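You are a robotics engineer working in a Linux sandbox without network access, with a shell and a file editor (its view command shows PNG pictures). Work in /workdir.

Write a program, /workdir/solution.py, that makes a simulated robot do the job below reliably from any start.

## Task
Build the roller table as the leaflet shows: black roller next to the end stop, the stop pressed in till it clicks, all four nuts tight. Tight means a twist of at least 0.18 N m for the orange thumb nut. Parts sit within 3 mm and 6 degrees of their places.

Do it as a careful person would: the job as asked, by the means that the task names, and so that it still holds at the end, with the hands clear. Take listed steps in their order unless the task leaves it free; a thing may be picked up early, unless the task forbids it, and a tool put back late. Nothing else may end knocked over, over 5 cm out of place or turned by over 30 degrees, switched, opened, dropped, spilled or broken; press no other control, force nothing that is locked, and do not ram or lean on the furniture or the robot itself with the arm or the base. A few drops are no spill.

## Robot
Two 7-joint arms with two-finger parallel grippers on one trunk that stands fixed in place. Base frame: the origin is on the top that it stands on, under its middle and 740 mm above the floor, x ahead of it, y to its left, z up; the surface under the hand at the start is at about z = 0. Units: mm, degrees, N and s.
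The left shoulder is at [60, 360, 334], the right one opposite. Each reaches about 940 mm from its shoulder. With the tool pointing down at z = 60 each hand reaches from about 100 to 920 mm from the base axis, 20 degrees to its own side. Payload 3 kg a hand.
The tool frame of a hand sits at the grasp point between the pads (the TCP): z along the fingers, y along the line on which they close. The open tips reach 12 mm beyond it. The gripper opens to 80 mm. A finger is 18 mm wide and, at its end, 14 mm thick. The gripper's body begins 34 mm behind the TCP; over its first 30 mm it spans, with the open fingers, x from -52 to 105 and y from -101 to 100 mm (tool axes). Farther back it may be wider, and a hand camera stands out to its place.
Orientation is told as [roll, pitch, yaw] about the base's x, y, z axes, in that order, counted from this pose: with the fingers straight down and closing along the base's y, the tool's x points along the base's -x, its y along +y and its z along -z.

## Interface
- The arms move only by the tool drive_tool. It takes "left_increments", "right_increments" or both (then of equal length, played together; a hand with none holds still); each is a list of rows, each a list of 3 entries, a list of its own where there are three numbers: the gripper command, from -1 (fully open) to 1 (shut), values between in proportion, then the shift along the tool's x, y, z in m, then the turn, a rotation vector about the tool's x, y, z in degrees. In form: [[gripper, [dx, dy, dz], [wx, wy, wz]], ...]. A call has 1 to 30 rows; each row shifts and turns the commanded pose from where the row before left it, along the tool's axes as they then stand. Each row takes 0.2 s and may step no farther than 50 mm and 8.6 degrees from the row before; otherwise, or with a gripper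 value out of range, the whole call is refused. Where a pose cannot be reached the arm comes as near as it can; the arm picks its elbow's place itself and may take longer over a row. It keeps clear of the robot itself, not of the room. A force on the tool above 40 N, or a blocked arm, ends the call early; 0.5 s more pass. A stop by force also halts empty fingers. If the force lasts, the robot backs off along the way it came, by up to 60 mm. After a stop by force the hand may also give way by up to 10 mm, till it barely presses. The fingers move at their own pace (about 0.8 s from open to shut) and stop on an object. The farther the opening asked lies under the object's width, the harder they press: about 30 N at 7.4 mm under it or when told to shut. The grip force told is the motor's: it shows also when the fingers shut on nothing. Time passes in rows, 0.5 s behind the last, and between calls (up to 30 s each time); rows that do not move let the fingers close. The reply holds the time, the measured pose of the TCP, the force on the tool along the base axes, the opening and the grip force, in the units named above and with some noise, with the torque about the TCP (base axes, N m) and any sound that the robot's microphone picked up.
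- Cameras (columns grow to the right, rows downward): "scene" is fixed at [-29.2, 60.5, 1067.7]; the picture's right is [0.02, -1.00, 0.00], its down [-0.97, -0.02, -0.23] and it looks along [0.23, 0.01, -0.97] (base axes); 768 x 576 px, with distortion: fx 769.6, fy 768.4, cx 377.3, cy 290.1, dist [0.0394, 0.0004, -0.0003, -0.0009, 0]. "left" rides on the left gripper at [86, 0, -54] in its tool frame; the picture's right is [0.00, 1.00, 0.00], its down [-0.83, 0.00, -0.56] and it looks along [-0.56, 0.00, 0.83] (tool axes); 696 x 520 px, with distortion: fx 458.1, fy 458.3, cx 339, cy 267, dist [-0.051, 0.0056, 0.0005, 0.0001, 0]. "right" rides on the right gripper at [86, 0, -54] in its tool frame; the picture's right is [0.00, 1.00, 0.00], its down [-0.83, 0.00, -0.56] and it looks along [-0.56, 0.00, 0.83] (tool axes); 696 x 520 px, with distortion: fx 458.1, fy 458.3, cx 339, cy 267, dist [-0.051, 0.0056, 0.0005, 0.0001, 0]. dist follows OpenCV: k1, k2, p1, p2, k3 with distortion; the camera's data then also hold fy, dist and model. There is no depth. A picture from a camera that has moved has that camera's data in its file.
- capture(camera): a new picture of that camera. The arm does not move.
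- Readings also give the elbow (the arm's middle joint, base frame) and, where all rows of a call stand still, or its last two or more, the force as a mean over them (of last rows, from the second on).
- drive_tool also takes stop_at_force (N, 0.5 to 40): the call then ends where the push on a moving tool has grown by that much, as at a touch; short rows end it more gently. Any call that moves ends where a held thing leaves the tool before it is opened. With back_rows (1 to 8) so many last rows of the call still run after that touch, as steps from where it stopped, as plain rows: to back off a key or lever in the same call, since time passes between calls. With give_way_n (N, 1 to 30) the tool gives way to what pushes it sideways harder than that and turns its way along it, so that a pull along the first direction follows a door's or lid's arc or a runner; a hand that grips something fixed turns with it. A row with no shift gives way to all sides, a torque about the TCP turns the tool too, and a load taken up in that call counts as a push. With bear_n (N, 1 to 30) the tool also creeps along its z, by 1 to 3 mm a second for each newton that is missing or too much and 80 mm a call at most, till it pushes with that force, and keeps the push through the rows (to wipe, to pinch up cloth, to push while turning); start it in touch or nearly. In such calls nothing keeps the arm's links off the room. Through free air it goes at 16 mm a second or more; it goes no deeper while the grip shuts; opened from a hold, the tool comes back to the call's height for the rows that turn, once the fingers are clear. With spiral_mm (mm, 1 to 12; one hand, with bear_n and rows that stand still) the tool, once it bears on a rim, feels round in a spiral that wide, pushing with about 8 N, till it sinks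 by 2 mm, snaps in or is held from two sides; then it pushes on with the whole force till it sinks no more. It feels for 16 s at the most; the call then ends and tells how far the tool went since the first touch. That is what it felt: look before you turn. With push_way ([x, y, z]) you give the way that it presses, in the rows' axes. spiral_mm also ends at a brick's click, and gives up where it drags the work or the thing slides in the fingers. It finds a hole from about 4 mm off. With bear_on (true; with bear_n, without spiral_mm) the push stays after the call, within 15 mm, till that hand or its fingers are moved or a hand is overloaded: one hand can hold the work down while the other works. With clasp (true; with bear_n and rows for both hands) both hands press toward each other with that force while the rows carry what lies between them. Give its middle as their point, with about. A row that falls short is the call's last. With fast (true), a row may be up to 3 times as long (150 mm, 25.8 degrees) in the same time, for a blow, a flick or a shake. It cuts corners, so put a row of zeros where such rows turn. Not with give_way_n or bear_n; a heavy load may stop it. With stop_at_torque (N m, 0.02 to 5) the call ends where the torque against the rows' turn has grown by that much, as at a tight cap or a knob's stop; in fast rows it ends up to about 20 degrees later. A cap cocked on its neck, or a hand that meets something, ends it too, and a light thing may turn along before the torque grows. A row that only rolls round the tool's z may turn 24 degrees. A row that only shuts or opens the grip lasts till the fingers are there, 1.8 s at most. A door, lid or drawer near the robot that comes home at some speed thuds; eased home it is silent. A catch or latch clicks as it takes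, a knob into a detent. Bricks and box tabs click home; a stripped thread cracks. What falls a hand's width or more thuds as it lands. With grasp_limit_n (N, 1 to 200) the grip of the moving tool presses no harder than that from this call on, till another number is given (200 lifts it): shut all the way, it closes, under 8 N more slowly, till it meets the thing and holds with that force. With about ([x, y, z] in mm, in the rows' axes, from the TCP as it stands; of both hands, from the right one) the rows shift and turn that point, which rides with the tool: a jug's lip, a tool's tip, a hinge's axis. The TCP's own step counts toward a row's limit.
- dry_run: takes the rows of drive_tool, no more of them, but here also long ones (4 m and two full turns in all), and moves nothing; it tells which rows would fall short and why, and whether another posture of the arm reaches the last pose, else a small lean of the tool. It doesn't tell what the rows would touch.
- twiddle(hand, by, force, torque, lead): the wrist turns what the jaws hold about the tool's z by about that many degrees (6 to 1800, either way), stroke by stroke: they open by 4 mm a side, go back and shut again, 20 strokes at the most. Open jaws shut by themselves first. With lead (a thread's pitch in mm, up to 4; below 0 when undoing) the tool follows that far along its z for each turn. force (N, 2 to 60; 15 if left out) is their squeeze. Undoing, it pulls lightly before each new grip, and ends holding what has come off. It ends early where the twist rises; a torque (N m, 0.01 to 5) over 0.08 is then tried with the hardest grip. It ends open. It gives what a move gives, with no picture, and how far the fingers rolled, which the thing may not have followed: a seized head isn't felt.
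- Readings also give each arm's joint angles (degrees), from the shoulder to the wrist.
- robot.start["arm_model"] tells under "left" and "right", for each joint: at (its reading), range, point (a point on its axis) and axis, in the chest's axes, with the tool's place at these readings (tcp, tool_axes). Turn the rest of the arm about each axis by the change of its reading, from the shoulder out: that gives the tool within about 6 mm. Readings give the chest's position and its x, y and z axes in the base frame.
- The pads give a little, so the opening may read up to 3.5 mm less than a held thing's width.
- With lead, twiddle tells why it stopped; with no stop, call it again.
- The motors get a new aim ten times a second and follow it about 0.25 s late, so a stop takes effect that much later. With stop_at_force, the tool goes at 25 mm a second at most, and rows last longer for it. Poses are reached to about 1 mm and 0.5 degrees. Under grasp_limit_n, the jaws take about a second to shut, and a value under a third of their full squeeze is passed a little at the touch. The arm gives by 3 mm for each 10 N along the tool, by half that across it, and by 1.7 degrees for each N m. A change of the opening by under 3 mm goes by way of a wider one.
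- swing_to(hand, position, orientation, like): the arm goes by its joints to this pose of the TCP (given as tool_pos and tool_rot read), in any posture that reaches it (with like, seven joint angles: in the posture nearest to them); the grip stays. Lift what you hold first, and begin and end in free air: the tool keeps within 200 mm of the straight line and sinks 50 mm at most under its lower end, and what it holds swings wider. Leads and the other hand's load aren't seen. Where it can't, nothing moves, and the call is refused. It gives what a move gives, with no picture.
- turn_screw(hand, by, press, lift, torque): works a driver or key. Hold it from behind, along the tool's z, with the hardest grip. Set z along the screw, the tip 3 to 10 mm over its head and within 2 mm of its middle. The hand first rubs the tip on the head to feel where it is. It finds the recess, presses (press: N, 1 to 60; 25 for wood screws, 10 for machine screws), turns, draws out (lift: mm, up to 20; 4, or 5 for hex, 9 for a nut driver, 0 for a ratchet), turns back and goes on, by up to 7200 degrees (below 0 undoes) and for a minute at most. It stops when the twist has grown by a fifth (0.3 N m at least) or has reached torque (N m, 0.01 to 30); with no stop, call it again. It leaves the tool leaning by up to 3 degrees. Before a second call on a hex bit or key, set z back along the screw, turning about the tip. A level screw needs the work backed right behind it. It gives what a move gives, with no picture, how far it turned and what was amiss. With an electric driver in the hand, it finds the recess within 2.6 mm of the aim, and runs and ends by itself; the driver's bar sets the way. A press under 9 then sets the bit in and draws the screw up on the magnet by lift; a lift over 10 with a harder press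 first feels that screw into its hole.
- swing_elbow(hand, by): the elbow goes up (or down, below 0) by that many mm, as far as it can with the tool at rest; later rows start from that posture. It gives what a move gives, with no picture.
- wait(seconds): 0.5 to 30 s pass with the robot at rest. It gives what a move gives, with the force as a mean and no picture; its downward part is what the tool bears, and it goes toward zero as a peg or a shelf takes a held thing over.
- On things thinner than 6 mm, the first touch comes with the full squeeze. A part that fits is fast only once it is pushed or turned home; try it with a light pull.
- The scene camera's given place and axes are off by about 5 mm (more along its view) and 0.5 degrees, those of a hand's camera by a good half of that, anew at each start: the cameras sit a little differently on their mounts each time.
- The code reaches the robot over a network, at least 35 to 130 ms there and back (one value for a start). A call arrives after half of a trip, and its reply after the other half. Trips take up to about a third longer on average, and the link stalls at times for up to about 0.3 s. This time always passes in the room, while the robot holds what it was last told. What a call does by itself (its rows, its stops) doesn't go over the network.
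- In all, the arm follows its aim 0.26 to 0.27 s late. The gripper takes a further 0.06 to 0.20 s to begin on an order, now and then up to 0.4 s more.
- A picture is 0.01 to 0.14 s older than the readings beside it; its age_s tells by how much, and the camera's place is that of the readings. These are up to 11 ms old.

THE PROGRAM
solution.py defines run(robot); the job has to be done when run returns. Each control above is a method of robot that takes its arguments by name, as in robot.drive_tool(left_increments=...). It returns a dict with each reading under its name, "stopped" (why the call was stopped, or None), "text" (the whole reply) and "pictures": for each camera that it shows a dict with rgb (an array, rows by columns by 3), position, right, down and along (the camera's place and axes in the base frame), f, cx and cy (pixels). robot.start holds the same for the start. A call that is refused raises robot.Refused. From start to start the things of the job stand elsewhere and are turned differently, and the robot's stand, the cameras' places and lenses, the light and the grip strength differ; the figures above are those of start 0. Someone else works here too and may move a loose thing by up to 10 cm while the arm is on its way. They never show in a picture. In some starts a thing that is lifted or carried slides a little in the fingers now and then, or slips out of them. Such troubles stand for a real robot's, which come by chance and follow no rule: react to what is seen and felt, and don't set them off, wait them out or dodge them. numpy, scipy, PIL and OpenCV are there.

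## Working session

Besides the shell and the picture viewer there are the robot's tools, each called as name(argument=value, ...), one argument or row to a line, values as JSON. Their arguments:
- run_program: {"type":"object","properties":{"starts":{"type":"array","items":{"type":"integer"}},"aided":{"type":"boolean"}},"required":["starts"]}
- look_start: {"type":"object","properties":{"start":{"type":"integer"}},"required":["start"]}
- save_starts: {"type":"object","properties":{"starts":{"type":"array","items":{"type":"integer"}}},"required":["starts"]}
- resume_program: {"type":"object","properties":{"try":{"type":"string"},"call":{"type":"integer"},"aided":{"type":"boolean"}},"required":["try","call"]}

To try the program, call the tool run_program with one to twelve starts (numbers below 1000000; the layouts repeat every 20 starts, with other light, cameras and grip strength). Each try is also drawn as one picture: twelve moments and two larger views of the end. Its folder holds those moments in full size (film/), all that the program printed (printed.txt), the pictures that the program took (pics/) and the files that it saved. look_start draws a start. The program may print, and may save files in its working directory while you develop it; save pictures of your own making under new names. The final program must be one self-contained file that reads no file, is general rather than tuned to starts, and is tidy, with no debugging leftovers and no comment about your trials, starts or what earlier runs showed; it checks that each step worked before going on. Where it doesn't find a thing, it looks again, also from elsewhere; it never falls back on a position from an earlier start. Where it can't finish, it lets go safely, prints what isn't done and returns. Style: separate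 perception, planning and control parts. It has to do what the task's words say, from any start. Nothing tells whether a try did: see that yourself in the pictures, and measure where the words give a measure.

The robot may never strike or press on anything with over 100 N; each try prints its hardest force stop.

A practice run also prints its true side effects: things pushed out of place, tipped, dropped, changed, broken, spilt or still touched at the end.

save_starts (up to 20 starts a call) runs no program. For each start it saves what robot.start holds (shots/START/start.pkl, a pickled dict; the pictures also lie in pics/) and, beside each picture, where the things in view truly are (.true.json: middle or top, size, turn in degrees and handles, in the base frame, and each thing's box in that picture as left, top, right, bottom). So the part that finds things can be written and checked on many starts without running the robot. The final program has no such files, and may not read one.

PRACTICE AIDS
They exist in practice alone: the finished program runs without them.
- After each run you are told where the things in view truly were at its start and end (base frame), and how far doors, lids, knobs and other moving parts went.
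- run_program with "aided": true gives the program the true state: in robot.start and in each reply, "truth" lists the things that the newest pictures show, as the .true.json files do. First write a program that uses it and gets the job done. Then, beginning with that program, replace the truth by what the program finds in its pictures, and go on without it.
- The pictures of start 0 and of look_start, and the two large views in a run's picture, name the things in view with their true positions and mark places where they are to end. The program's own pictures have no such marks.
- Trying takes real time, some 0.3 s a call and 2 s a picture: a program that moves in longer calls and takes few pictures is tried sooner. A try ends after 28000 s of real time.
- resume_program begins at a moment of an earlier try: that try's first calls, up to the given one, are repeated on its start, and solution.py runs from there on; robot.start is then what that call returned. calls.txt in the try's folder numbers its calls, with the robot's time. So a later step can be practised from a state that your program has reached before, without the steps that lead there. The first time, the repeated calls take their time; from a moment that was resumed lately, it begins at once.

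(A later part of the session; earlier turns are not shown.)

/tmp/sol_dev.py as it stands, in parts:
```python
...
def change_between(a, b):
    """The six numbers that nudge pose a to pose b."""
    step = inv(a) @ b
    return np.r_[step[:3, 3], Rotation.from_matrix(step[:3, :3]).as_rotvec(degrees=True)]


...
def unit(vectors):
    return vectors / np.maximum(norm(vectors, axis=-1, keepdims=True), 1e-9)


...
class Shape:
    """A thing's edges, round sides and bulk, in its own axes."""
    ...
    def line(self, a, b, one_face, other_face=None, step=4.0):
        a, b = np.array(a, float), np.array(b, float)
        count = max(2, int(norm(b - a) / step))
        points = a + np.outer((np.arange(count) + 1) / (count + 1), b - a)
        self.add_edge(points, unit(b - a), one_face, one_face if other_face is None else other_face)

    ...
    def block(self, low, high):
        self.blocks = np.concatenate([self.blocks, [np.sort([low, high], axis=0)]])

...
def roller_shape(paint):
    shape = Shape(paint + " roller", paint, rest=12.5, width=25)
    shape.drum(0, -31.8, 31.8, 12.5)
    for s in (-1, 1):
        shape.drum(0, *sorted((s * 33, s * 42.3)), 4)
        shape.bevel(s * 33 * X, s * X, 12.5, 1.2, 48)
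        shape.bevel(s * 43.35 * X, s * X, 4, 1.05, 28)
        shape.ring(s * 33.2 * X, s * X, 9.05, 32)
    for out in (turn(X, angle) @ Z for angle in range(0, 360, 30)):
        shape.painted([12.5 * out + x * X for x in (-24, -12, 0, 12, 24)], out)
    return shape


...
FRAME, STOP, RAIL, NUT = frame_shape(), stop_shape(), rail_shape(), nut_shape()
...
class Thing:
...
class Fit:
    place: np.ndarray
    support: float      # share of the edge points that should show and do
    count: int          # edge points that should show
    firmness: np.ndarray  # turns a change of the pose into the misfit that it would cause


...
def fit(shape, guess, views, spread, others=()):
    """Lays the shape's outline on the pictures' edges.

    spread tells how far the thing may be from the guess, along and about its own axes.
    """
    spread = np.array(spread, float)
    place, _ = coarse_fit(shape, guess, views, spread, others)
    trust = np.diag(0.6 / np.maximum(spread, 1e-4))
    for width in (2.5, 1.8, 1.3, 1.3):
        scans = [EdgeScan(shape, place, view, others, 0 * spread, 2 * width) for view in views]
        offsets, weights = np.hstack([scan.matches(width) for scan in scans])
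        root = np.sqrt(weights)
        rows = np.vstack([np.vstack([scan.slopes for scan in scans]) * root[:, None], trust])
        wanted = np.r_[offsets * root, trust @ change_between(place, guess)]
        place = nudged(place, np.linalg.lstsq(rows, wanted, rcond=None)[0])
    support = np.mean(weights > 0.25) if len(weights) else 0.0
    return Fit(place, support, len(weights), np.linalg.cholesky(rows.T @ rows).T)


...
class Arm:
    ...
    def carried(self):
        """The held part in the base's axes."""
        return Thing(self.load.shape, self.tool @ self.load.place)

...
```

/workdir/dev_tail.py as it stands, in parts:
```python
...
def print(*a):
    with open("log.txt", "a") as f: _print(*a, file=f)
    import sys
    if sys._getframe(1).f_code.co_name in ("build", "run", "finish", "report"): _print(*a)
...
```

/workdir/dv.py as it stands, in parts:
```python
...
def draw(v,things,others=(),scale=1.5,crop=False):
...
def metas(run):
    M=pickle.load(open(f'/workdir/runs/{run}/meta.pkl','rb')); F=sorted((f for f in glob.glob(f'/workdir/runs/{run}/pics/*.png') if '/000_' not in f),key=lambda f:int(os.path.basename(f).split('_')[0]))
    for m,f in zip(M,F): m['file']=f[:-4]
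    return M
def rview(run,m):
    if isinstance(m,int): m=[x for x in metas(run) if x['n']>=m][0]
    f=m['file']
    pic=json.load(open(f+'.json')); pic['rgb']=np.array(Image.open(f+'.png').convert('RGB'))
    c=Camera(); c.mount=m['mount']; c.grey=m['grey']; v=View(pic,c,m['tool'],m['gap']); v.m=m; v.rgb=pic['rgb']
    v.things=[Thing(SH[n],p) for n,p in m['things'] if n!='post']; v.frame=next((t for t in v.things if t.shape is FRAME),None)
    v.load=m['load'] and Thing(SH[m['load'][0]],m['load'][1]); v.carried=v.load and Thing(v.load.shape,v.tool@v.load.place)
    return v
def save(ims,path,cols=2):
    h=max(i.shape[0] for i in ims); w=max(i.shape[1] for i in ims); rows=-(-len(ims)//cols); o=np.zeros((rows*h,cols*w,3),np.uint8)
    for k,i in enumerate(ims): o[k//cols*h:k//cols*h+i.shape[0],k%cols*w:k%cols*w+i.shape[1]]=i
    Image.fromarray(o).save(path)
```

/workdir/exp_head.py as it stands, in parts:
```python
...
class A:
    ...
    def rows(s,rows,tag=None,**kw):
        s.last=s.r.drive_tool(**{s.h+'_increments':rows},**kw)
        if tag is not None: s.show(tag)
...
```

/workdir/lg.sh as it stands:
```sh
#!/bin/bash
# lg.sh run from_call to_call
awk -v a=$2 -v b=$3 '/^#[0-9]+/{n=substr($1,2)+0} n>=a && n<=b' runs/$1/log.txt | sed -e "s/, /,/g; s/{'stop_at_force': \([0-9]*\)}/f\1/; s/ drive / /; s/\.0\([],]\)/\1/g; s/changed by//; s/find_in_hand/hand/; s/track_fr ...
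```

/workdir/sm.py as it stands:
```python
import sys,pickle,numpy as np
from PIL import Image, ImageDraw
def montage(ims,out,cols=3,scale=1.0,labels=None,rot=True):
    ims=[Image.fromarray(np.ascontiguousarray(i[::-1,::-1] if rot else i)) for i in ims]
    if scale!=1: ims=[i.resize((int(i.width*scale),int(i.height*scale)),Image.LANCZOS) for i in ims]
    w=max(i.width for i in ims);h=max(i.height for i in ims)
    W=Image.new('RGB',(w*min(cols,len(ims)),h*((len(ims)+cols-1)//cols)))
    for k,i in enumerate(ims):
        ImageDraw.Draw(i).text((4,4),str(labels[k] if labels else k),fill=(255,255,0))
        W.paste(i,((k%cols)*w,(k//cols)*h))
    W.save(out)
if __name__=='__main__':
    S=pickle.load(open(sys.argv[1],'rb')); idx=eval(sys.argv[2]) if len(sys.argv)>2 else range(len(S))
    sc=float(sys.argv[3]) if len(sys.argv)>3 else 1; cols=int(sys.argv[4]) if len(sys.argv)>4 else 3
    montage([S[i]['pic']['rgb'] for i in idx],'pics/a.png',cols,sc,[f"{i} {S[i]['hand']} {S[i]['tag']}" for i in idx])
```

View /workdir/start0/pics/000_scene.png

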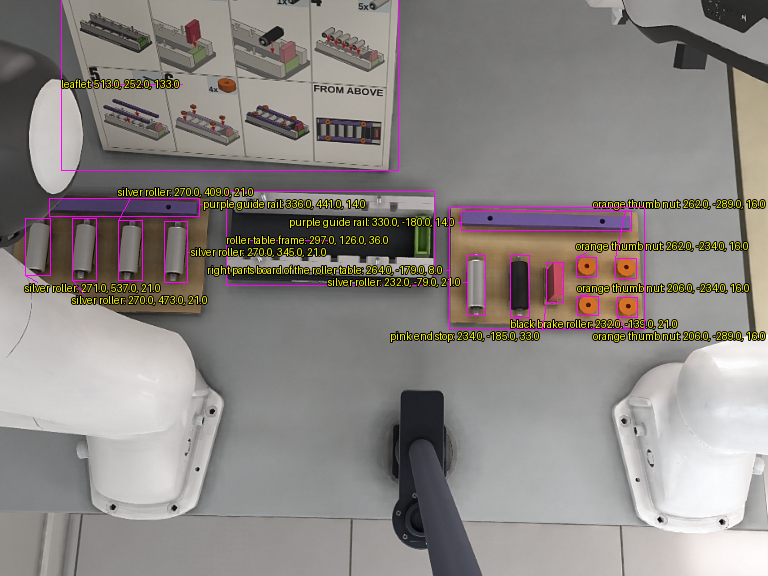

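```bash
cd /workdir && ls runs | tail -12; python sm2.py 014_start0 014_start1 014_start2 014_start3 014_start4 014_start5 | cut -c1-260; ls runs/014_start5; cat shots/0/pics/000_scene.true.json | head -c 2500
```

```text
010_start0
011_start0
012_start0
012_start4
012_start7
013_start0
014_start0
014_start1
014_start2
014_start3
014_start4
014_start5
##### 014_start0

28 end stop R t30 x1 l0 hand(0.9,0.4,-3.5,0|0.94) h-3.6 h-3.3
48 black R t-10 x-1 l12 hand(0.4,0.2,0.0,-0|0.65) h18.8 h14.2 h17.1 h17.5 h1.1
88 silver L t15 x1 l8 hand(-0.4,0.1,0.4,3|0.76) h-1.1
104 silver L t20 x1 l0 hand(-0.8,0.1,0.2,3|0.8) h-0.9
118 silver L t25 x23 l0 hand(-0.6,0.4,0.7,-2|0.82) h5.0 h-1.3
138 silver L t25 x1 l16 hand(0.0,0.2,-0.1,4|0.8) h-1.0
152 silver R t0 x0 l16 hand(-0.8,0.3,1.0,0|0.52) h11.6 h-1.1
174 rail L t20 x-2 l0 hand(-0.0,-0.1,-0.8,1|0.88) h3.4 h2.6 h0.7
202 rail R t0 x40 l0 hand(-0.0,0.5,0.1,-1|0.76) fr(-0.8,-0.1,0.0|1.0,8) !211 frame is no longer where it was
211 recover
219 rail R t0 x40 l0 hand(-0.0,0.3,-0.3,0|1.0) fr(-0.7,0.1,0.1|1.0,8) !227 frame is no longer where it was
227 recover
235 rail R t0 x40 l0 hand(-0.0,0.3,0.0,0|1.0) fr(-1.1,0.3,0.0|1.0,8) !243 frame is no longer where it was
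243 recover
251 rail R t0 x40 l0 hand(0.0,0.4,-0.1,-0|1.0) fr(-0.6,0.1,0.0|1.0,9) !259 frame is no longer where it was
259 recover
267 rail R t0 x40 l0 hand(-0.0,-0.0,-0.2,1|0.86) fr(-0.5,-0.2,0.0|1.0,9) !275 frame is no longer where it was
275 recover
283 rail R t0 x40 l0 hand(0.0,0.2,0.5,1|1.0) fr(-0.9,0.2,0.0|0.88,8) !292 frame is no longer where it was !292 frame is no longer where it was !299 rail, nut, nut, nut, nut
##### 014_start1

28 end stop R t25 x1 l0 hand(0.9,0.1,-0.7,0|1.0) h0.1 h0.2
48 black R t-10 x-1 l12 hand(-0.3,0.2,0.7,-0|0.62) h12.1 h11.6 h11.4 h11.6 h11.6 h17.6 !90 black roller does not go in
90 recover
98 black R t-10 x-1 l12 hand(0.7,0.1,-1.5,-1|0.6) h0.9
112 silver L t15 x1 l8 !120 silver roller slipped out of fingers
120 recover
124 silver L t15 x1 l8 hand(-1.3,-0.0,0.7,3|0.8) h4.0 h-1.0
144 silver L t15 x1 l0 hand(-0.4,0.2,0.3,3|0.65) h-1.1 fr(1.3,-0.4,0.0|0.82,228)
158 silver L t20 x1 l0 hand(0.2,0.2,0.9,3|0.84) h-1.3 fr(1.4,-0.4,-0.1|0.84,244)
172 silver L t15 x23 l0 hand(-1.5,0.0,1.2,0|0.79) h-1.0 fr(1.6,-0.2,-0.1|0.88,252)
186 silver R t15 x1 l16 hand(-0.4,0.1,0.8,3|0.75) h-0.8
202 rail L t-10 x-5 l0 hand(-0.0,0.2,-0.6,0|0.75) h-0.1
218 rail R t0 x40 l0 hand(0.0,0.4,-0.1,1|0.73) fr(-0.2,-0.3,-0.0|1.0,9) !228 frame is no longer where it was
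228 recover
236 rail R t0 x40 l0 hand(0.0,-0.0,-0.1,-0|1.0) fr(0.0,0.2,-0.0|1.0,9) !244 frame is no longer where it was
244 recover
252 rail R t0 x40 l0 hand(0.0,0.2,-0.2,-0|0.96) fr(-0.2,-0.7,0.1|1.0,9) !260 frame is no longer where it was
260 recover
268 rail R t0 x40 l0 hand(0.0,0.2,-0.2,-0|0.96) fr(0.2,-0.2,0.0|1.0,9) !276 frame is no longer where it was
276 recover
285 rail R t0 x40 l0 hand(0.0,0.0,-0.1,-0|0.96) fr(-0.7,0.2,-0.0|1.0,9) !293 frame is no longer where it was
293 recover
301 rail R t0 x40 l0 hand(0.0,0.1,-0.1,-0|1.0) fr(-0.6,-0.1,0.1|1.0,8) !309 frame is no longer where it was !309 frame is no longer where it was !316 rail, nut, nut, nut, nut
##### 014_start2

28 end stop R t25 x1 l0 hand(0.5,0.1,-0.8,0|1.0) h0.1
42 black R t-10 x-1 l12 hand(0.1,-0.1,1.0,0|0.68) h10.9 h17.7 h17.0 h16.7 h17.5 h1.0
86 silver L t15 x1 l8 hand(-0.0,0.0,-1.3,3|0.74) h0.2
102 silver L t20 x1 l0 !109 silver roller slipped out of fingers
109 recover
111 silver L t15 x1 l0 hand(0.4,0.1,0.4,3|0.78) h11.4 h-1.0
131 silver L t25 x23 l0 hand(-0.2,0.1,-1.3,-6|0.58) h0.5 fr(1.4,-0.0,-0.1|0.86,364)
147 silver L t30 x23 l0 hand(0.0,-0.1,0.5,0|0.84) h4.6 h-1.4 fr(0.6,2.3,-0.8|0.83,259)
167 silver R t0 x22 l12 hand(0.0,-0.0,-1.6,-4|0.8) h-0.2
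184 rail L t20 x-2 l0 hand(0.2,0.0,0.2,-0|0.96) h1.2
201 rail R t0 x40 l0 hand(-0.0,0.3,-0.4,2|0.74) fr(-0.0,-0.1,0.1|1.0,9) !211 frame is no longer where it was
211 recover
219 rail R t0 x40 l0 hand(-0.0,0.2,-0.7,1|0.83) fr(0.7,-0.2,0.0|1.0,8) !227 frame is no longer where it was
227 recover
236 rail R t0 x40 l0 hand(0.0,-0.1,-0.5,-1|0.93) fr(0.3,-0.9,0.1|1.0,9) !244 frame is no longer where it was
244 recover
252 rail R t0 x40 l0 !259 rail slipped out of fingers
259 recover
261 rail R t0 x-40 l0 hand(4.9,-1.2,4.1,-1|0.51) fr(0.0,-0.2,0.2|1.0,7) !269 frame is no longer where it was
269 recover
277 rail R t0 x-40 l0 hand(0.1,-0.4,-2.9,2|0.55) fr(-0.0,0.2,0.0|1.0,4) !285 frame is no longer where it was !285 frame is no longer where it was !292 rail, nut, nut, nut, nut
##### 014_start3

29 end stop R t30 x1 l0 hand(0.8,-0.1,-1.5,0|0.88) h-1.7 h-1.6
49 black R t-10 x-1 l12 hand(-0.1,-0.1,0.5,-0|0.56) h12.2 h-0.5
69 silver L t15 x1 l8 hand(-1.6,-0.3,0.2,3|0.7) h-1.0 fr(1.1,0.2,-0.1|0.86,212)
85 silver L t20 x1 l0 hand(-0.9,-0.2,0.5,3|0.88) h-1.2
99 silver L t25 x23 l0 hand(-0.3,-0.2,1.1,-0|0.93) h-1.2 fr(1.5,-0.1,-0.1|0.81,343)
113 silver L t30 x23 l0 hand(0.4,0.0,2.1,-3|0.86) h2.3 h2.3 h2.1 h2.1 h2.0 fr(-0.4,3.1,0.2|0.29,265) !151 silver roller does not show in its place
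151 recover
155 silver R t15 x11 l8 hand(-1.6,-0.2,2.0,-3|0.66) h3.2 !170 right hand was stopped on its way
170 recover !170 right hand has no clear way
170 recover !170 right hand has no clear way
170 recover !170 right hand has no clear way
170 recover !170 right hand has no clear way
170 recover !170 right hand has no clear way !170 right hand has no clear way !170 right hand has no clear way !170 silver roller, rail, rail, nut, nut, nut, nut
##### 014_start4

28 end stop R t25 x1 l0 hand(1.5,-0.2,-1.4,-0|1.0) h-0.0
42 black R t-10 x-1 l12 hand(-0.8,0.0,0.7,-0|0.72) h-0.8
56 silver L t15 x1 l8 hand(1.1,0.0,-1.8,-0|0.69) h-3.0 h-2.8 h-3.0 h-2.8 h-2.8 h-2.7 !100 silver roller does not go in
100 recover
108 silver L t15 x1 l8 hand(0.5,-0.2,1.0,0|0.75) h-1.5
122 silver L t20 x1 l0 hand(0.3,-0.3,0.6,3|0.83) h-1.2 fr(1.2,-0.5,0.1|0.9,233)
136 silver L t25 x23 l0 hand(-0.7,-0.4,0.6,0|0.89) h-0.9 fr(1.3,0.1,-0.1|0.85,347)
150 silver L t30 x1 l12 hand(-0.6,-0.3,0.4,2|0.89) h-1.1 fr(1.2,-0.0,-0.0|0.88,220)
164 silver L t35 x18 l16 hand(0.2,-1.0,1.9,-2|0.72) h1.3
183 rail L t15 x-3 l0 hand(0.2,-0.0,1.1,-1|0.84) h1.2
197 rail R t0 x-4 l0 hand(0.1,0.1,0.2,-0|0.98) fr(0.0,-0.3,0.0|1.0,2) !206 frame is no longer where it was
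206 recover
214 rail R t0 x-4 l0 hand(0.2,0.1,0.0,-0|0.94) fr(0.0,0.6,-0.2|1.0,3) !222 frame is no longer where it was
222 recover
230 rail R t0 x-4 l0 hand(0.5,-0.0,-0.3,-0|0.88) fr(-0.0,-0.0,-0.1|1.0,3) !238 frame is no longer where it was
238 recover
246 rail R t0 x-4 l0 hand(-0.1,-0.1,-0.3,-0|0.94) fr(0.0,-0.9,0.0|1.0,3) !255 frame is no longer where it was
255 recover
263 rail R t0 x-4 l0 hand(-0.0,-0.2,-0.4,-0|0.94) fr(-0.0,0.6,-0.0|1.0,2) !271 frame is no longer where it was
271 recover
279 rail R t0 x-4 l0 hand(0.1,-0.2,-0.6,0|0.96) fr(0.0,-0.7,0.1|1.0,3) !287 frame is no longer where it was !287 frame is no longer where it was !294 rail, nut, nut, nut, nut
##### 014_start5

28 end stop R t25 x1 l0 hand(0.7,-0.1,-0.5,0|0.96) h-0.0 h-0.1
54 black R t-10 x-1 l12 hand(-1.0,0.0,1.1,-0|0.77) h18.2 h13.3 h16.8 h17.0 h17.2 h17.4 !96 black roller does not go in
96 recover !99 right hand was stopped on its way
99 recover !100 right hand was stopped on its way
100 recover
109 black R t-10 x-1 l12 !115 black roller slipped out of fingers
115 recover
120 black R t-10 x-1 l12 hand(-0.7,-0.0,-3.0,2|0.72) h13.6 h-0.1
140 silver L t15 x1 l8 hand(0.2,0.1,2.7,2|0.81) h0.5
156 silver L t15 x1 l0 hand(0.0,0.0,1.9,3|0.81) h10.8 h-2.0 h5.1 h-2.1 h-2.0 !198 silver roller does not go in
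198 recover
206 silver L t15 x1 l0 hand(-0.0,0.1,0.1,3|0.82) h-0.7
220 silver L t20 x1 l0 hand(0.9,-0.0,-1.4,4|0.7) h-2.0 h4.3 h1.0 fr(1.5,-0.3,0.1|0.85,246)
246 silver L t20 x23 l0 hand(0.8,0.1,0.9,1|0.85) h2.9 h-0.8
266 silver R t0 x17 l16 hand(-1.3,-0.3,0.2,2|0.68) h-0.8
282 rail L t15 x-3 l0 hand(0.2,0.0,-0.5,0|1.0) h0.1
298 rail R t0 x-4 l0 !303 right hand was stopped on its way
303 recover
308 rail R t0 x-4 l0 hand(0.7,-0.1,0.3,-0|0.88) fr(-0.0,0.1,0.0|1.0,3) !316 frame is no longer where it was
316 recover
324 rail R t0 x-4 l0 !327 rail is no longer where it was
327 recover
331 rail R t0 x40 l0 hand(-0.0,0.3,-0.7,2|0.68) fr(-0.4,-0.2,0.1|1.0,9) !339 frame is no longer where it was
339 recover
347 rail R t0 x-4 l0 hand(0.2,0.2,0.2,-0|0.92) fr(0.0,-0.5,0.1|1.0,3) !355 frame is no longer where it was
355 recover
363 rail R t0 x40 l0 hand(0.0,-0.2,-0.3,-0|1.0) fr(-0.4,0.1,0.0|1.0,9) !371 frame is no longer where it was !371 frame is no longer where it was !378 rail, nut, nut, nut, nut
calls.txt
film
film.png
log.txt
meta.pkl
pics
printed.txt
solution.py
{"time_s": 0.0, "things": [{"name": "roller table frame", "centre": [297.0, 126.0, 36.0], "size": [290.0, 125.0, 71.0], "yaw": -90.0, "tilt": 0, "foot_top_z": [0.0, 71.0], "box": [226, 191, 434, 285]}, {"name": "silver roller", "centre": [271.0, 537.0, 21.0], "size": [25.0, 87.0, 25.0], "yaw": -90.0, "tilt": 0, "foot_top_z": [9.0, 34.0], "box": [25, 218, 50, 275]}, {"name": "silver roller", "centre": [270.0, 473.0, 21.0], "size": [25.0, 87.0, 25.0], "yaw": -90.0, "tilt": 0, "foot_top_z": [9.0, 34.0], "box": [72, 218, 96, 280]}, {"name": "silver roller", "centre": [270.0, 409.0, 21.0], "size": [25.0, 87.0, 25.0], "yaw": -90.0, "tilt": 0, "foot_top_z": [9.0, 34.0], "box": [118, 220, 142, 280]}, {"name": "silver roller",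 "centre": [270.0, 345.0, 21.0], "size": [25.0, 87.0, 25.0], "yaw": -90.0, "tilt": 0, "foot_top_z": [9.0, 34.0], "box": [164, 221, 187, 282]}, {"name": "silver roller", "centre": [232.0, -79.0, 21.0], "size": [25.0, 87.0, 25.0], "yaw": -90.0, "tilt": 0, "foot_top_z": [9.0, 34.0], "box": [467, 255, 485, 315]}, {"name": "black brake roller", "centre": [232.0, -139.0, 21.0], "size": [25.0, 87.0, 25.0], "yaw": -90.0, "tilt": 0, "foot_top_z": [9.0, 34.0], "box": [510, 255, 529, 317]}, {"name": "purple guide rail", "centre": [336.0, 441.0, 14.0], "size": [240.0, 18.0, 12.0], "yaw": -90.0, "tilt": 0, "foot_top_z": [8.0, 20.0], "box": [49, 198, 199, 216]}, {"name": "purple guide rail", "centre": [330.0, -180.0, 14.0], "size": [240.0, 18.0, 12.0], "yaw": -90.0, "tilt": 0, "foot_top_z": [8.0, 20.0], "box": [461, 211, 631, 230]}, {"name": "orange thumb nut", "centre": [206.0, -234.0, 16.0], "size": [26.0, 26.0, 15.0], "yaw": -90.0, "tilt": 0, "foot_top_z": [8.0, 23.0], "box": [577, 296, 598, 315]}, {"name": "orange thumb nut", "centre": [206.0, -289.0, 16.0], "size": [26.0, 26.0, 15.0], "yaw": -90.0, "tilt": 0, "foot_top_z": [8.0, 23.0], "box": [617, 297, 637, 317]}, {"name": "orange thumb nut", "centre": [262.0, -234.0, 16.0], "size": [26.0, 26.0, 15.0], "yaw": -90.0, "tilt": 0, "foot_top_z": [8.0, 23.0], "box": [576, 257, 596, 276]}, {"name": "orange thumb nut", "centre": [262.0, -289.0, 16.0], "size": [26.0, 26.0, 15.0], "yaw": -90.0, "tilt": 0, "foot_top_z": [8.0, 23.0], "box": [615, 258, 636, 278]}, {"name": "pink end stop", "centre": [234.0, -185.0, 33.0], "size": [12.0, 46.0, 50.0], "yaw": -90.0, "tilt": 0, "foot_top_z": [8.0, 58.0], "box": [546, 262, 563, 302]}, {"name": "leaflet", "centre": [513.0, 252.0, 133.0], "size": [420.0, 193.0, 265.0], "
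```

```bash
cd /workdir && ./lg.sh 014_start1 116 120 170; echo; ./lg.sh 014_start2 106 109 170; echo; ./lg.sh 014_start5 112 115 170; echo; ./lg.sh 014_start2 256 259 190; echo; ./lg.sh 014_start5 130 139 190; echo; ./lg.sh 014_start5 299 303 190; echo; ./lg.sh 014_start3 155 170 190
```

```text
#116 212.4 l12  [301.2,537.6,79] [-0.2,14.9,1.4] F [0.5,-1,-0.6] T 0.0 gap 41.9 q [-19,165,-18] 
#117 look
   fit refit silver [-0.03,-0.23,0,-0,-0,0.07] 0.67 138
#118 215.4 l11 f6 [288.6,537.6,30.8] [-0.2,14.9,1.4] F [0.3,0.4,-0.2] T 0.01 gap 41.9 q [-19,165,-19] 
#119 216.6 l1  [288.6,537.5,30.7] [-0.2,14.9,1.4] F [0,0.4,-0.2] T -0.01 gap 24.0 q [-19,165,-19] 
#120 217.8 l3  [289.4,537.3,42.6] [-0.2,14.9,1.4] F [0,0.1,1] T -0.01 gap 18.4 q [-20,166,-19] 
silver: the silver roller slipped out of the fingers
== recover

#106 189.5 l11 f6 [260.2,484.3,31.6] [0,19.8,-0.4] F [0.1,0.5,-0.4] T -0.04 gap 41.9 q [-16,170,-8]  
#107 190.7 l1  [260.4,484.2,31.7] [0,19.8,-0.4] F [0.8,-0.3,0.3] T 0.0 gap 24.1 q [-16,170,-8]  
#108 192.2 l4  [260.4,484.4,44.6] [0,19.9,-0.4] F [0.4,-0.3,0.7] T -0.01 gap 24.1 q [-17,171,-9]  
== insert
#109 194.6 l18  [317.2,408,120.4] [0.6,18.4,1.8] F [-0.1,-0.5,0.3] T 0.02 gap 0.0 q [-8,169,-2] row 9: the held thing left the tool; the commanded pose is now the measure
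silver: the silver roller slipped out of the fingers
== recover

#112 look
   fit refit black [1.94,0.39,0,-0,-0,0.17] 0.87 126
#113 184.7 r13 f6 [240,-135.9,30.2] [-0.2,-9.9,-177.6] F [-0.3,0.7,-0.1] T -0.02 gap 42.1 q [27,169,-148]  
#114 185.8 r1  [240,-136.1,30.2] [-0.2,-9.9,-177.6] F [0.5,0.3,-0.2] T -0.03 gap 23.7 q [27,169,-148]  
#115 187.2 r4  [240.6,-137.1,41.8] [-0.2,-9.9,-177.6] F [-0.4,0.5,-0.7] T 0.0 gap 19.6 q [30,169,-150]  
black: the black roller slipped out of the fingers
== recover

#256 473.8 r12 f6 [328.9,-136.8,21.9] [0,0,89.1] F [0.5,0.5,0.2] T 0.0 gap 40.2 q [-0,162,-52]  
#257 475.0 r1  [328.9,-136.8,21.9] [0,0,89.1] F [0.5,0.6,0.3] T 0.03 gap 17.2 q [-0,162,-52]  
#258 476.4 r4  [328.7,-137.1,34.6] [0,0,89.1] F [0.1,-0.2,-0.9] T -0.02 gap 17.2 q [-1,163,-52]  
== insert
#259 479.5 r15  [268.8,103,112.4] [0.1,0.5,93.9] F [-0.6,0.3,-0.1] T 0.01 gap 0.1 q [6,136,-25] row 12: the held thing left the tool; the commanded pose is now the measured one 
rail: the rail slipped out of the fingers
== recover

#130 219.8 r2  [272.3,51.6,70] [12.2,-11.9,-178.8] F [2,-0.7,6.6] T -0.03 gap 23.8 q [16,132,-119]  
#131 221.3 r13 f5 [269.6,50.5,66] [12.2,-12.5,-178.7] F [0.3,1.3,0.1] T -0.06 gap 23.7 q [17,132,-119] row 5: F  as much as was asked; the commanded pose now lies on the row's 
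   height 13.62
   height 13.62
#132 222.5 r3  [268.5,50.3,73.9] [12.3,-12.5,-178.6] F [-0.3,-0.5,-0.2] T 0.01 gap 23.7 q [17,132,-120]  
#133 223.9 r4  [270.1,51.9,74.1] [12,-11.7,-179.1] F [1,1.1,0.7] T 0.01 gap 23.7 q [17,132,-119]  
#134 look
   fit hand black [0.07,0.06,-0.11,0,4.93,-0] 0.68 96
   fit frame [-0.23,0.06,-0,-0,0,-0] 0.8 161
#135 224.9 r2  [271.7,52.5,69.5] [12.7,-16.4,179.8] F [-0.9,0.2,-0.5] T -0.01 gap 23.7 q [18,130,-122]  
#136 225.9 r2  [271.8,52.6,68.5] [12.7,-16.4,179.8] F [-0.7,0.3,-0.3] T 0.01 gap 23.7 q [18,130,-122]  
#137 228.9 r12 f5 [272.5,52,52.2] [12.5,-16.9,179.9] F [-0.3,-0.6,0.8] T 0.04 gap 23.7 q [18,130,-122] row 12: F  as much as was asked; the commanded pose now lies on the row' 
   height -0.11
#138 230.2 r1  [272.5,52,52.2] [12.5,-16.9,179.9] F [-0.3,-0.5,0.6] T -0.01 gap 27.8 q [18,130,-122]  ['heard: pop']
#139 231.6 r4  [283,60.8,89.6] [12.5,-16.9,179.9] F [0.4,-0.8,0.3] T -0.01 gap 27.8 q [19,128,-123]  

#299 503.6 l26  [380.7,539.9,340.7] [-0.1,34.3,0.1] F [0.7,1.1,-0.9] T -0.02 gap 28.5 q [-18,128,-17]  
#300 dry every row is in reach
   plan (0,'right',0.1,[340,-172,14],[-4,0,8.5],[0,0,0],[0,-44,56],0) 14
#301 508.1 r17  [338.8,-177.8,74.9] [-0.1,0.1,92.4] F [-0.2,0.6,0.2] T -0.01 gap 40.1 q [53,166,-43]  
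#302 look
   fit refit rail [-0.18,-0.14,-0,0,-0,0.19] 0.88 120
#303 511.1 r12 f6 [342.4,-176.7,20.2] [0.2,0,92.7] F [0.3,1,1.3] T 0.0 gap 40.1 q [19,158,-13] row 12: F passed its limit at 40 N (the readings are from after the stop); the com 
rail: the right hand was stopped on its way
== recover

#155 look
   fit frame [1.01,3.8,-0,0,0,-1.43] 0.85 500
   fit check_seat silver [1.17,-0.06,0,-0,0,-0] 0.67 95
   scene fra:258,154,0/-87 lea:402,235,0/-96 rai:329,-176,14/90 nut:206,-286,18/0 nut:206,-232,18/0 nut:262,-286,18/0 nut:262,-231,18/0 sil:230,-76,21/0 rai:321,459,14/93 [[2.88,-1.17,3.82,-
== build_in silver
#156 273.1 l14  [380.7,539.9,340.7] [0,34.1,-0.1] F [0.4,-0.5,-1.1] T -0.01 gap 79.9 q [-20,128,-17]  
#157 dry right hand would fall short: row 24 (row 24: the arm would meet the other arm; short by 11.0 mm and 1.0 degrees; another posture of the arm reaches the last pose)
#158 dry every row is in reach
   plan (1,'right',3.5,[230,-76,21],[11,0,10.2],[0,15,0],[-100,0,41],8) 170
#159 280.2 r30  [282.8,-94,96.3] [0,20.5,162.6] F [0.8,0.6,-0.4] T -0.02 gap 41.5 q [4,163,-52]  
#160 281.8 r5  [205.9,-76,79.9] [0,15.1,-179.9] F [0.4,0.2,0.1] T -0.01 gap 41.5 q [8,166,-54]  
#161 look
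   fit refit silver [1.39,-0.2,-0,-0,0,-0.09] 0.81 112
#162 285.0 r13 f6 [218.4,-76.3,29.6] [0,15.1,-180] F [0.2,0.5,-0.6] T -0.01 gap 41.5 q [2,157,-32]  
#163 286.2 r1  [218.3,-76.3,29.7] [0,15.1,-180] F [-0.4,0.1,0.2] T 0.0 gap 25.4 q [2,157,-32]  
#164 287.6 r4  [218.4,-76.5,42.3] [0,15.1,-180] F [0.2,0.1,0.2] T -0.03 gap 23.5 q [2,159,-37]  
== insert
#165 291.5 r16  [241,254.7,72.2] [8.2,14.9,-174.8] F [0.4,0.8,-1.7] T 0.02 gap 23.5 q [12,102,-84]  
#166 look
   fit hand silver [-1.56,-0.21,2.01,0,-2.65,0] 0.66 76
   fit frame [-0.48,-0.3,0,-0,0,0] 0.65 121
#167 293.4 r2  [239.4,254.1,65.8] [8.3,17.3,-173.8] F [0.1,0.4,-0.3] T 0.02 gap 23.5 q [41,100,-70]  
#168 294.4 r2  [239.5,254.2,63.4] [8.3,17.8,-174.3] F [0.8,0.6,0] T -0.01 gap 23.5 q [41,99,-70]  
#169 297.0 r12 f5 [239.7,254.5,51.1] [8.3,17.5,-174.3] F [0.6,0.5,0.4] T 0.0 gap 23.5 q [40,99,-70] row 10: F  as much as was asked; the commanded pose now lies on the row' 
   height 3.2
   height 3.2
#170 298.1 r5  [239.7,254.2,60.2] [8.3,17.6,-174.3] F [0,-0.2,-1.4] T 0.01 gap 23.5 q [40,99,-70]  ['right hand out of reach,approached as far as the arm can: row 3 (row 3: the arm would mee
silver: the right hand was stopped on its way
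== recover
== put_down
silver: the right hand has no clear way
== recover
== put_down
silver: the right hand has no clear way
== recover
== put_down
silver: the right hand has no clear way
== recover
== put_down
silver: the right hand has no clear way
== recover
== put_down
silver: the right hand has no clear way
Giving up: the right hand has no clear way
== put_down
Could not draw back: the right hand has no clear way
Not done: silver,rail,rail,nut,nut,nut,nut
```

```bash
cd /workdir && grep -n "heard" runs/01[2-4]*/log.txt | cut -c1-230 | sed 's/runs.//; s/log.txt//' | awk '{print $1,$2,$3,$4,$5,$6,$7,$8,$9,$10,$11,$12,$13,$14,$15,$16, $(NF-1),$NF}'; grep -o "heard: [a-z ]*" runs/01[2-4]*/log.txt | sort | uniq -c; cat > /tmp/a.py <<'E'
from dv import *
run='014_start5'
ims=[]
for n in (53,134,140,400):
    M=[m for m in metas(run) if m['n']<=n][-1]
    v=rview(run,M); print(M['n'])
    st=[t for t in v.things if t.shape is STOP]
    ims.append(draw(v,st,scale=1.0))
save(ims,'/tmp/a.png')
E
python /tmp/a.py
```

```text
014_start0/:46:#39 84.4 drive r16 {'stop_at_force': 20} [295.6, -2.5, 74.3] [0.0, 30.1, -0.5] F [-0.6, -0.2, 1.0] commanded p
014_start0/:49:#40 86.4 drive r7 [295.3, -2.4, 100.4] [0.1, 30.1, -0.5] F [1.1, -0.2, 0.6] T 0.0 ['heard: pop']
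014_start0/:57:#45 93.6 drive r16 {'stop_at_force': 20} [295.2, -2.5, 74.6] [0.0, 30.0, -0.5] F [-0.2, -0.4, 0.5] the commanded
014_start2/:47:#39 84.3 drive r16 {'stop_at_force': 20} [267.2, 7.4, 75.8] [0.0, 24.8, 6.6] F [0.0, -0.6, 1.4] commanded pos
014_start3/:57:#46 92.8 drive r17 {'stop_at_force': 20} [267.5, 15.2, 74.9] [0.1, 29.9, 5.0] F [-0.3, -0.1, 0.6] commanded p
014_start4/:47:#39 82.0 drive r16 {'stop_at_force': 20} [258.8, -4.6, 74.5] [0.0, 25.1, -2.8] F [-0.2, -0.2, 1.1] commanded po
014_start5/:67:#51 97.1 drive r17 {'stop_at_force': 20} [274.1, 7.6, 76.2] [0.0, 25.0, 3.7] F [0.0, -0.1, 2.2] commanded pos
014_start5/:222:#138 230.2 drive r1 [272.5, 52.0, 52.2] [12.5, -16.9, 179.9] F [-0.3, -0.5, 0.6] T -0.01 ['heard: pop']
      1 runs/014_start0/log.txt:heard: pop
      2 runs/014_start0/log.txt:heard: snap
      1 runs/014_start2/log.txt:heard: snap
      1 runs/014_start3/log.txt:heard: snap
      1 runs/014_start4/log.txt:heard: snap
      1 runs/014_start5/log.txt:heard: pop
      1 runs/014_start5/log.txt:heard: snap
48
134
140
373
```

View /tmp/a.png

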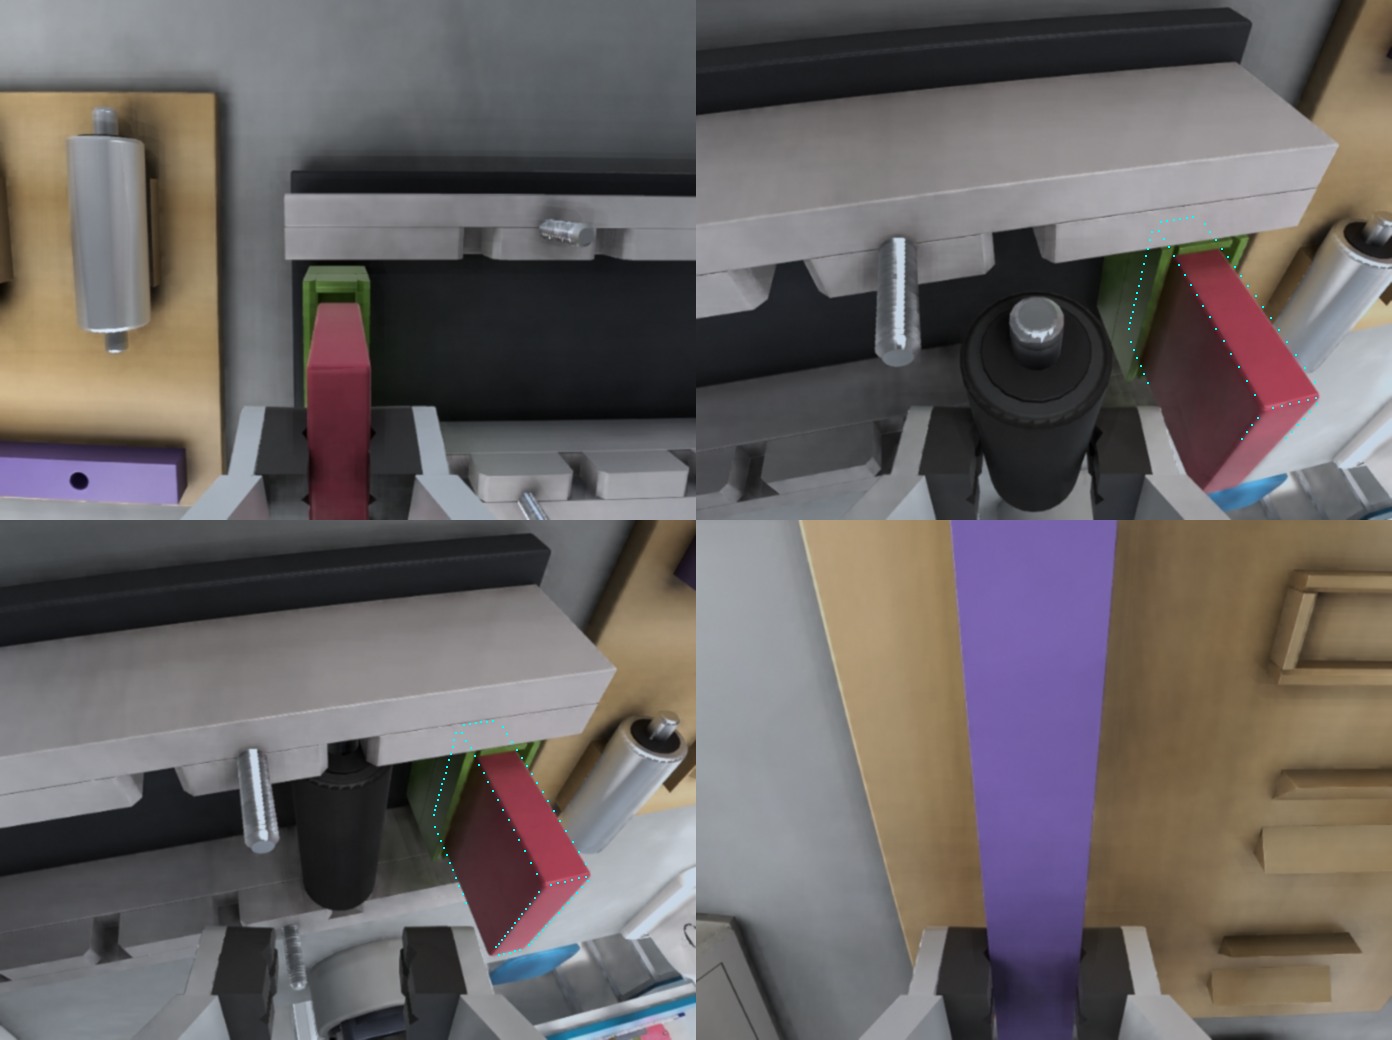

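```bash
cd /workdir && ./lg.sh 014_start1 34 48 330 | grep -v fit; echo;  ./lg.sh 014_start5 36 52 200 | grep -v fit; ./lg.sh 014_start5 140 140
```

```text
#34 77.1 r3  [233.4,-181.9,64.4] [0.1,25.1,0.5] F [-0.2,0.8,-0.8] T -0.05 gap 11.4 q [16,168,13] 
== insert
#35 79.8 r10  [280.1,8.3,96.7] [0,24.9,-1.3] F [0.6,-0.7,0.4] T 0.01 gap 11.4 q [21,140,36] 
#36 look
#37 81.0 r2  [280,8.1,93.7] [0,24.9,-1.8] F [-0.3,0.8,-1.2] T -0.01 gap 11.4 q [21,140,36] 
#38 82.0 r2  [279.3,7.6,92] [-0.1,24.9,-1.7] F [0,0.4,0.1] T 0.03 gap 11.4 q [21,140,36] 
#39 85.5 r17 f20 [280.1,7.8,75.2] [-0.2,25.1,-1.8] F [-0.1,-0.3,0.4] T -0.02 gap 11.4 q [19,140,35] row 15: F  as much as was asked; the commanded pose now lies on the row'
   height 0.1
#40 87.4 r6  [279.8,7.6,97.5] [-0.1,25.1,-1.8] F [-0.5,0.3,0] T 0.03 gap 11.4 q [19,140,36] 
#41 88.8 r4  [279.7,7.7,97.2] [-0.1,25.1,-1.3] F [0.1,0.4,0.1] T -0.02 gap 11.4 q [19,140,36] 
#42 look
#43 90.0 r2  [279.8,7.8,94.1] [-0.1,25,-1.2] F [-0.6,-0.4,-0.1] T 0.0 gap 11.4 q [19,140,35] 
#44 91.0 r2  [280,7.7,92.7] [-0.1,25,-1.3] F [0.5,-0.6,-0.3] T 0.01 gap 11.4 q [19,140,35] 
#45 94.5 r17 f20 [280,7.8,75.3] [0.3,25.1,-1.6] F [0,-0.3,1.2] T -0.02 gap 11.4 q [19,140,35] row 14: F  as much as was asked; the commanded pose now lies on the row'
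   height 0.2
#46 95.5 r1  [280,7.8,75.3] [0.3,25.1,-1.6] F [1.1,-0.1,-0.4] T 0.02 gap 25.7 q [19,140,35] 
#47 96.9 r4  [296.4,6.6,111.1] [0.4,25.1,-1.6] F [-0.4,0.1,-0.5] T 0.0 gap 25.7 q [18,139,35] 
#48 look
== build_in black

#36 look
#37 75.3 r2  [274,9.8,96.2] [-0.2,24.9,3.8] F [0.2,-0.6,-0.8] T 0.04 gap 11.5 q [24,140,35]  
#38 76.3 r2  [274.1,9.7,93] [-0.2,24.9,3.8] F [0.4,0.2,0.6] T -0.01 gap 11.5 q [23,140,35]  
#39 79.7 r17 f20 [274.3,7.8,76.3] [0.1,24.9,3.9] F [-0.4,0.9,1.7] T -0.01 gap 11.5 q [23,140,34] row 14: F  as much as was asked; the commanded pose now lies on the row' 
   height -0.0
#40 81.5 r6  [275.2,7.7,99.3] [0,25,3.9] F [-0.2,-0.6,0.4] T -0.02 gap 11.5 q [24,140,34]  
#41 82.8 r4  [275.2,7.7,99.3] [0,25,3.9] F [0.2,0.9,-0.9] T 0.02 gap 11.5 q [24,140,34]  
#42 look
#43 83.9 r2  [274,8.1,95.8] [0,25,3.4] F [-0.1,0.2,-0.3] T -0.03 gap 11.5 q [24,140,35]  
#44 84.9 r2  [272.7,7.9,94.3] [0,25,3.4] F [-0.1,0.1,0.6] T 0.0 gap 11.5 q [24,140,35]  
#45 88.2 r17 f20 [274.5,7.5,76.2] [-0.1,25,3.7] F [0,0.1,1.3] T -0.01 gap 11.5 q [23,140,34] row 14: F  as much as was asked; the commanded pose now lies on the row' 
   height -0.1
#46 90.0 r6  [273.9,7.6,99.1] [0,25,3.7] F [0.1,-0.1,0.1] T 0.01 gap 11.5 q [24,140,34]  
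#47 91.4 r4  [274.2,8.4,98.9] [0,25,3.7] F [0.3,0.5,-0.7] T 0.0 gap 11.5 q [24,140,35]  
#48 look
#49 92.4 r2  [273.1,8,94.3] [0,25,3.7] F [-1.3,-0.2,-0.5] T -0.03 gap 11.5 q [24,140,34]  
#50 93.4 r2  [274,7.7,93.3] [0,25,3.7] F [-0.2,0.6,0.1] T 0.01 gap 11.5 q [24,140,34]  
#51 97.1 r17 f20 [274.1,7.6,76.2] [0,25,3.7] F [0,-0.1,2.2] T -0.04 gap 11.5 q [23,140,34] row 16: F  as much as was asked; the commanded pose now lies on the row' ['heard: snap']
   height -0.1
#52 98.1 r1  [274,7.6,76.1] [0,25,3.7] F [0.6,0.5,-0.2] T 0.02 gap 25.6 q [23,140,34]  
#140 look
   fit frame [0.18,-0.1,0,-0,-0,0.01] 0.89 227
   fit check_seat black [1.06,0.23,-0,0,-0,-0] 0.89 66
== build_in silver
```

```bash
cd /workdir && grep "^#45 " runs/014_start1/log.txt | cut -c150-; sed -n 44,46p runs/014_start1/calls.txt | cut -c1-300; python - <<'E'
import re
s=open('src/p3_see.py').read()
s=s.replace('''    count: int          # edge points that should show
''','''    count: int          # edge points that should show
    score: float        # how closely and how clearly they show
''')
s=s.replace('''    support = np.mean(weights > 0.25) if len(weights) else 0.0
    return Fit(place, support, len(weights), np.linalg.cholesky(rows.T @ rows).T)''','''    count = max(len(weights), 1)
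    return Fit(place, np.sum(weights > 0.25) / count, count, weights.sum() / count, np.linalg.cholesky(rows.T @ rows).T)''')
open('src/p3_see.py','w').write(s)
s=open('src/p2_shapes.py').read()
s=s.replace('paint, rest=12.5, width=25)','paint, rest=13.3, width=25)')
open('src/p2_shapes.py','w').write(s)
E
cat > /tmp/c6.py <<'E'
from dv import *
import sol_dev as S
def mk(hx,hy,hz,b):
    s=Shape("end stop","pink",rest=25,width=12); half=np.array((hx,hy,hz),float); axes=np.eye(3); s.block(-half+b,half-b)
    for i,p,q in itertools.product(range(3),(-1,1),(-1,1)):
        a,c=p*axes[i-1],q*axes[i-2]; m=(a+c)*half; n0=len(s.edges)
        s.line(m-b*c-half*axes[i],m-b*c+half*axes[i],a,unit(a+c),min(3,half[i]/3))
        s.line(m-b*a-half*axes[i],m-b*a+half*axes[i],c,unit(a+c),min(3,half[i]/3)); s.soft[n0:]=True
    return s
V=[]
for r in range(6):
    run=f'014_start{r}'; M=metas(run)
    for a,m in zip(M,M[1:]):
        if m['load'] and not a['load'] and m['load'][0]=='end stop': V.append(rview(run,m))
for b in (0.01,.4,.8,1.2):
    sh=mk(23,6,25,b); print('bevel',b)
    for v in V:
        g=v.carried.place; p=fit(sh,g,[v],(1.5,.5,0,0,0,.3)); f=fit(sh,g,[v],(3,.5,3,0,4,.3))
        print('  ',change_between(g,p.place)[[0,1]],round(p.score,2),'|',change_between(g,f.place)[[0,1,2,4]],round(f.score,2),f.count)
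save([draw(v,[Thing(mk(23,6,25,.8),v.carried.place)],scale=4,crop=True) for v in V[:4]],'/tmp/a.png',4)
E
python /tmp/c6.py
```

```text
): F changed by as much as was asked; the commanded pose now lies on the row'
44 91.0 s drive_tool
45 94.5 s drive_tool
46 95.5 s drive_tool
bevel 0.01
   [0.8  0.33] 0.7 | [ 0.77  0.3  -0.96  1.05] 0.77 46
   [0.69 0.14] 0.78 | [ 1.12  0.09  1.8  -0.92] 0.76 46
   [ 0.28 -0.08] 0.8 | [ 0.53 -0.05 -0.44  0.57] 0.86 46
   [ 0.71 -0.14] 0.71 | [ 0.82 -0.12 -0.6   0.75] 0.81 46
   [ 1.32 -0.13] 0.75 | [ 1.61 -0.15 -0.55  0.74] 0.85 46
   [ 0.55 -0.1 ] 0.82 | [ 0.72 -0.09 -0.26  0.46] 0.87 46
bevel 0.4
   [0.36 0.33] 0.73 | [ 0.44  0.31 -0.25  0.69] 0.8 46
   [0.53 0.14] 0.86 | [0.51 0.12 0.91 0.56] 0.88 46
   [ 0.14 -0.03] 0.84 | [ 0.2  -0.05  0.2   0.35] 0.85 46
   [ 0.42 -0.11] 0.82 | [ 0.5  -0.12  0.07  0.35] 0.85 46
   [ 1.17 -0.13] 0.85 | [ 1.26 -0.14  0.1   0.46] 0.88 46
   [ 0.4  -0.06] 0.88 | [ 0.39 -0.07  0.19  0.11] 0.88 46
bevel 0.8
   [0.09 0.31] 0.83 | [0.13 0.32 0.31 0.32] 0.85 46
   [0.37 0.16] 0.81 | [0.15 0.11 1.59 0.25] 0.89 46
   [-0.    0.03] 0.81 | [-0.15 -0.06  0.88  0.08] 0.83 47
   [ 0.26 -0.08] 0.84 | [ 0.17 -0.11  0.67 -0.07] 0.87 46
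   [ 1.01 -0.16] 0.87 | [ 0.91 -0.13  0.77  0.18] 0.89 46
   [ 0.24 -0.06] 0.82 | [ 0.03 -0.07  0.88 -0.17] 0.88 46
bevel 1.2
   [-0.07  0.28] 0.82 | [-0.21  0.32  0.97 -0.06] 0.87 46
   [0.21 0.18] 0.68 | [-0.16  0.11  1.9  -0.15] 0.87 48
   [-0.15  0.07] 0.71 | [-0.48 -0.08  1.37 -0.24] 0.82 48
   [ 0.05 -0.05] 0.71 | [-0.15 -0.15  1.42 -0.43] 0.86 48
   [ 0.85 -0.21] 0.78 | [ 0.56 -0.13  1.37 -0.14] 0.9 46
   [ 0.07 -0.05] 0.69 | [-0.33 -0.1   1.59 -0.43] 0.86 48
```

View /tmp/a.png

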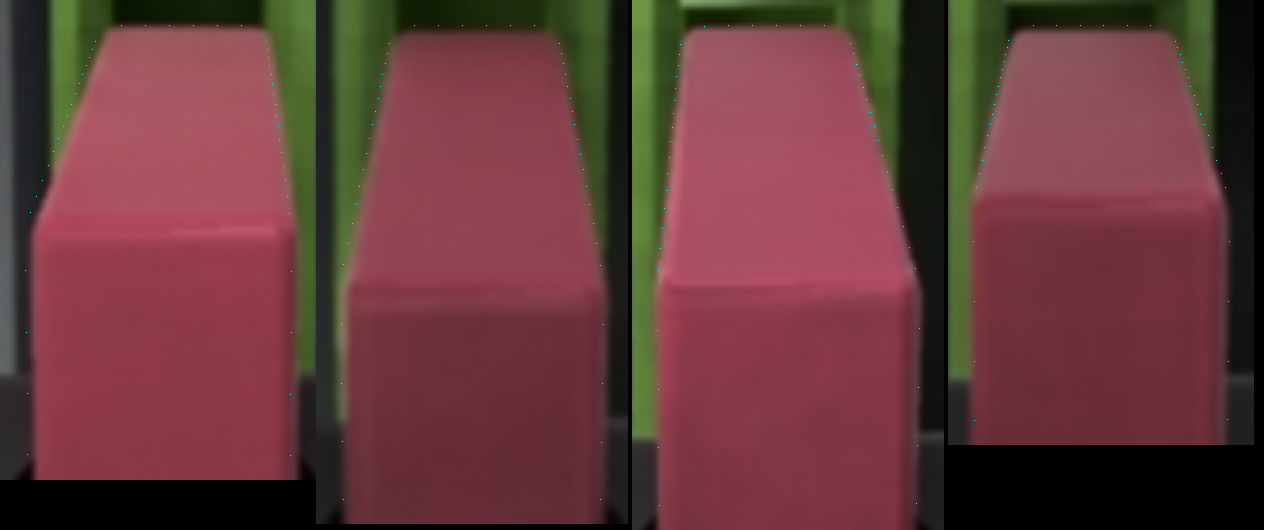

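```bash
cd /workdir && grep -n "heard" runs/014_start1/solution.py; grep -n "extra" runs/014_start1/solution.py | cut -c1-260; grep -c . runs/014_start1/printed.txt; grep -rhno "heard[^\\\\']*" runs/00*/printed.txt runs/01[01]*/*.txt | cut -d: -f2- | sort | uniq -c | head; python - <<'E'
import pickle
s=pickle.load(open('/workdir/shots/0/start.pkl','rb')); print(s.keys()); print(s['text'][:900])
E
```

```text
1405:                home = "heard" in self.link.readings["text"] and abs(self.height_over(arm, place)) < 3.5
437:    def __init__(self, shape, place, view, others, spread, extra):
447:        reach = min(60, np.ceil((np.abs(self.slopes) @ spread).max(initial=0) + extra))
1581:            extra = [x for x in l['text'].split('\n') if not x.startswith(('left_', 'right_', 'chest', 'clock', 'left joints', 'right joints', 'stops so far', 'stopped in'))]
1584:                  'gap', l[h + '_finger_gap'], 'q', _r(np.array(l[h + '_joint angles'])[[2, 3, 6]], 0), (l['stopped'] or '').replace('stopped in ', '').replace(' hand', '').replace('the force on the tool', 'F')[:90], extra or '')
10
      2 heard: snap
dict_keys(['stopped', 'text', 'clock', 'left_tool_pos', 'left_tool_rot', 'left_ft_force', 'left_ft_torque', 'left_finger_gap', 'left_grip_force', 'left_joint angles', 'left_elbow', 'right_tool_pos', 'right_tool_rot', 'right_ft_force', 'right_ft_torque', 'right_finger_gap', 'right_grip_force', 'right_joint angles', 'right_elbow', 'chest position', 'chest axes', 'pictures', 'arm_model'])
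clock: 0.0
left_tool_pos: [623.5, 306.7, 292.0]
left_tool_rot: [0.0, 0.0, 0.0]
left_ft_force: [-0.5, -0.3, 0.1]
left_ft_torque: [-0.04, -0.01, 0.0]
left_finger_gap: 80.0
left_grip_force: 0.0
left_joint angles: [4.0, 5.4, 1.4, 117.9, -0.2, 56.7, 5.5]
left_elbow: [171.2, 351.0, 639.0]
right_tool_pos: [494.8, -261.8, 274.4]
right_tool_rot: [0.0, 0.0, 0.0]
right_ft_force: [0.0, -0.5, -0.3]
right_ft_torque: [-0.01, -0.03, -0.02]
right_finger_gap: 80.2
right_grip_force: 0.0
right_joint angles: [6.2, -13.3, 6.4, 142.4, 1.9, 50.8, 11.3]
right_elbow: [66.5, -349.7, 661.1]
chest position: [-0.1, -0.1, 334.2]
chest axes: [[1.0, 0.0, 0.0], [0.0, 1.0, 0.0], [0.0, 0.0, 1.0]]
```

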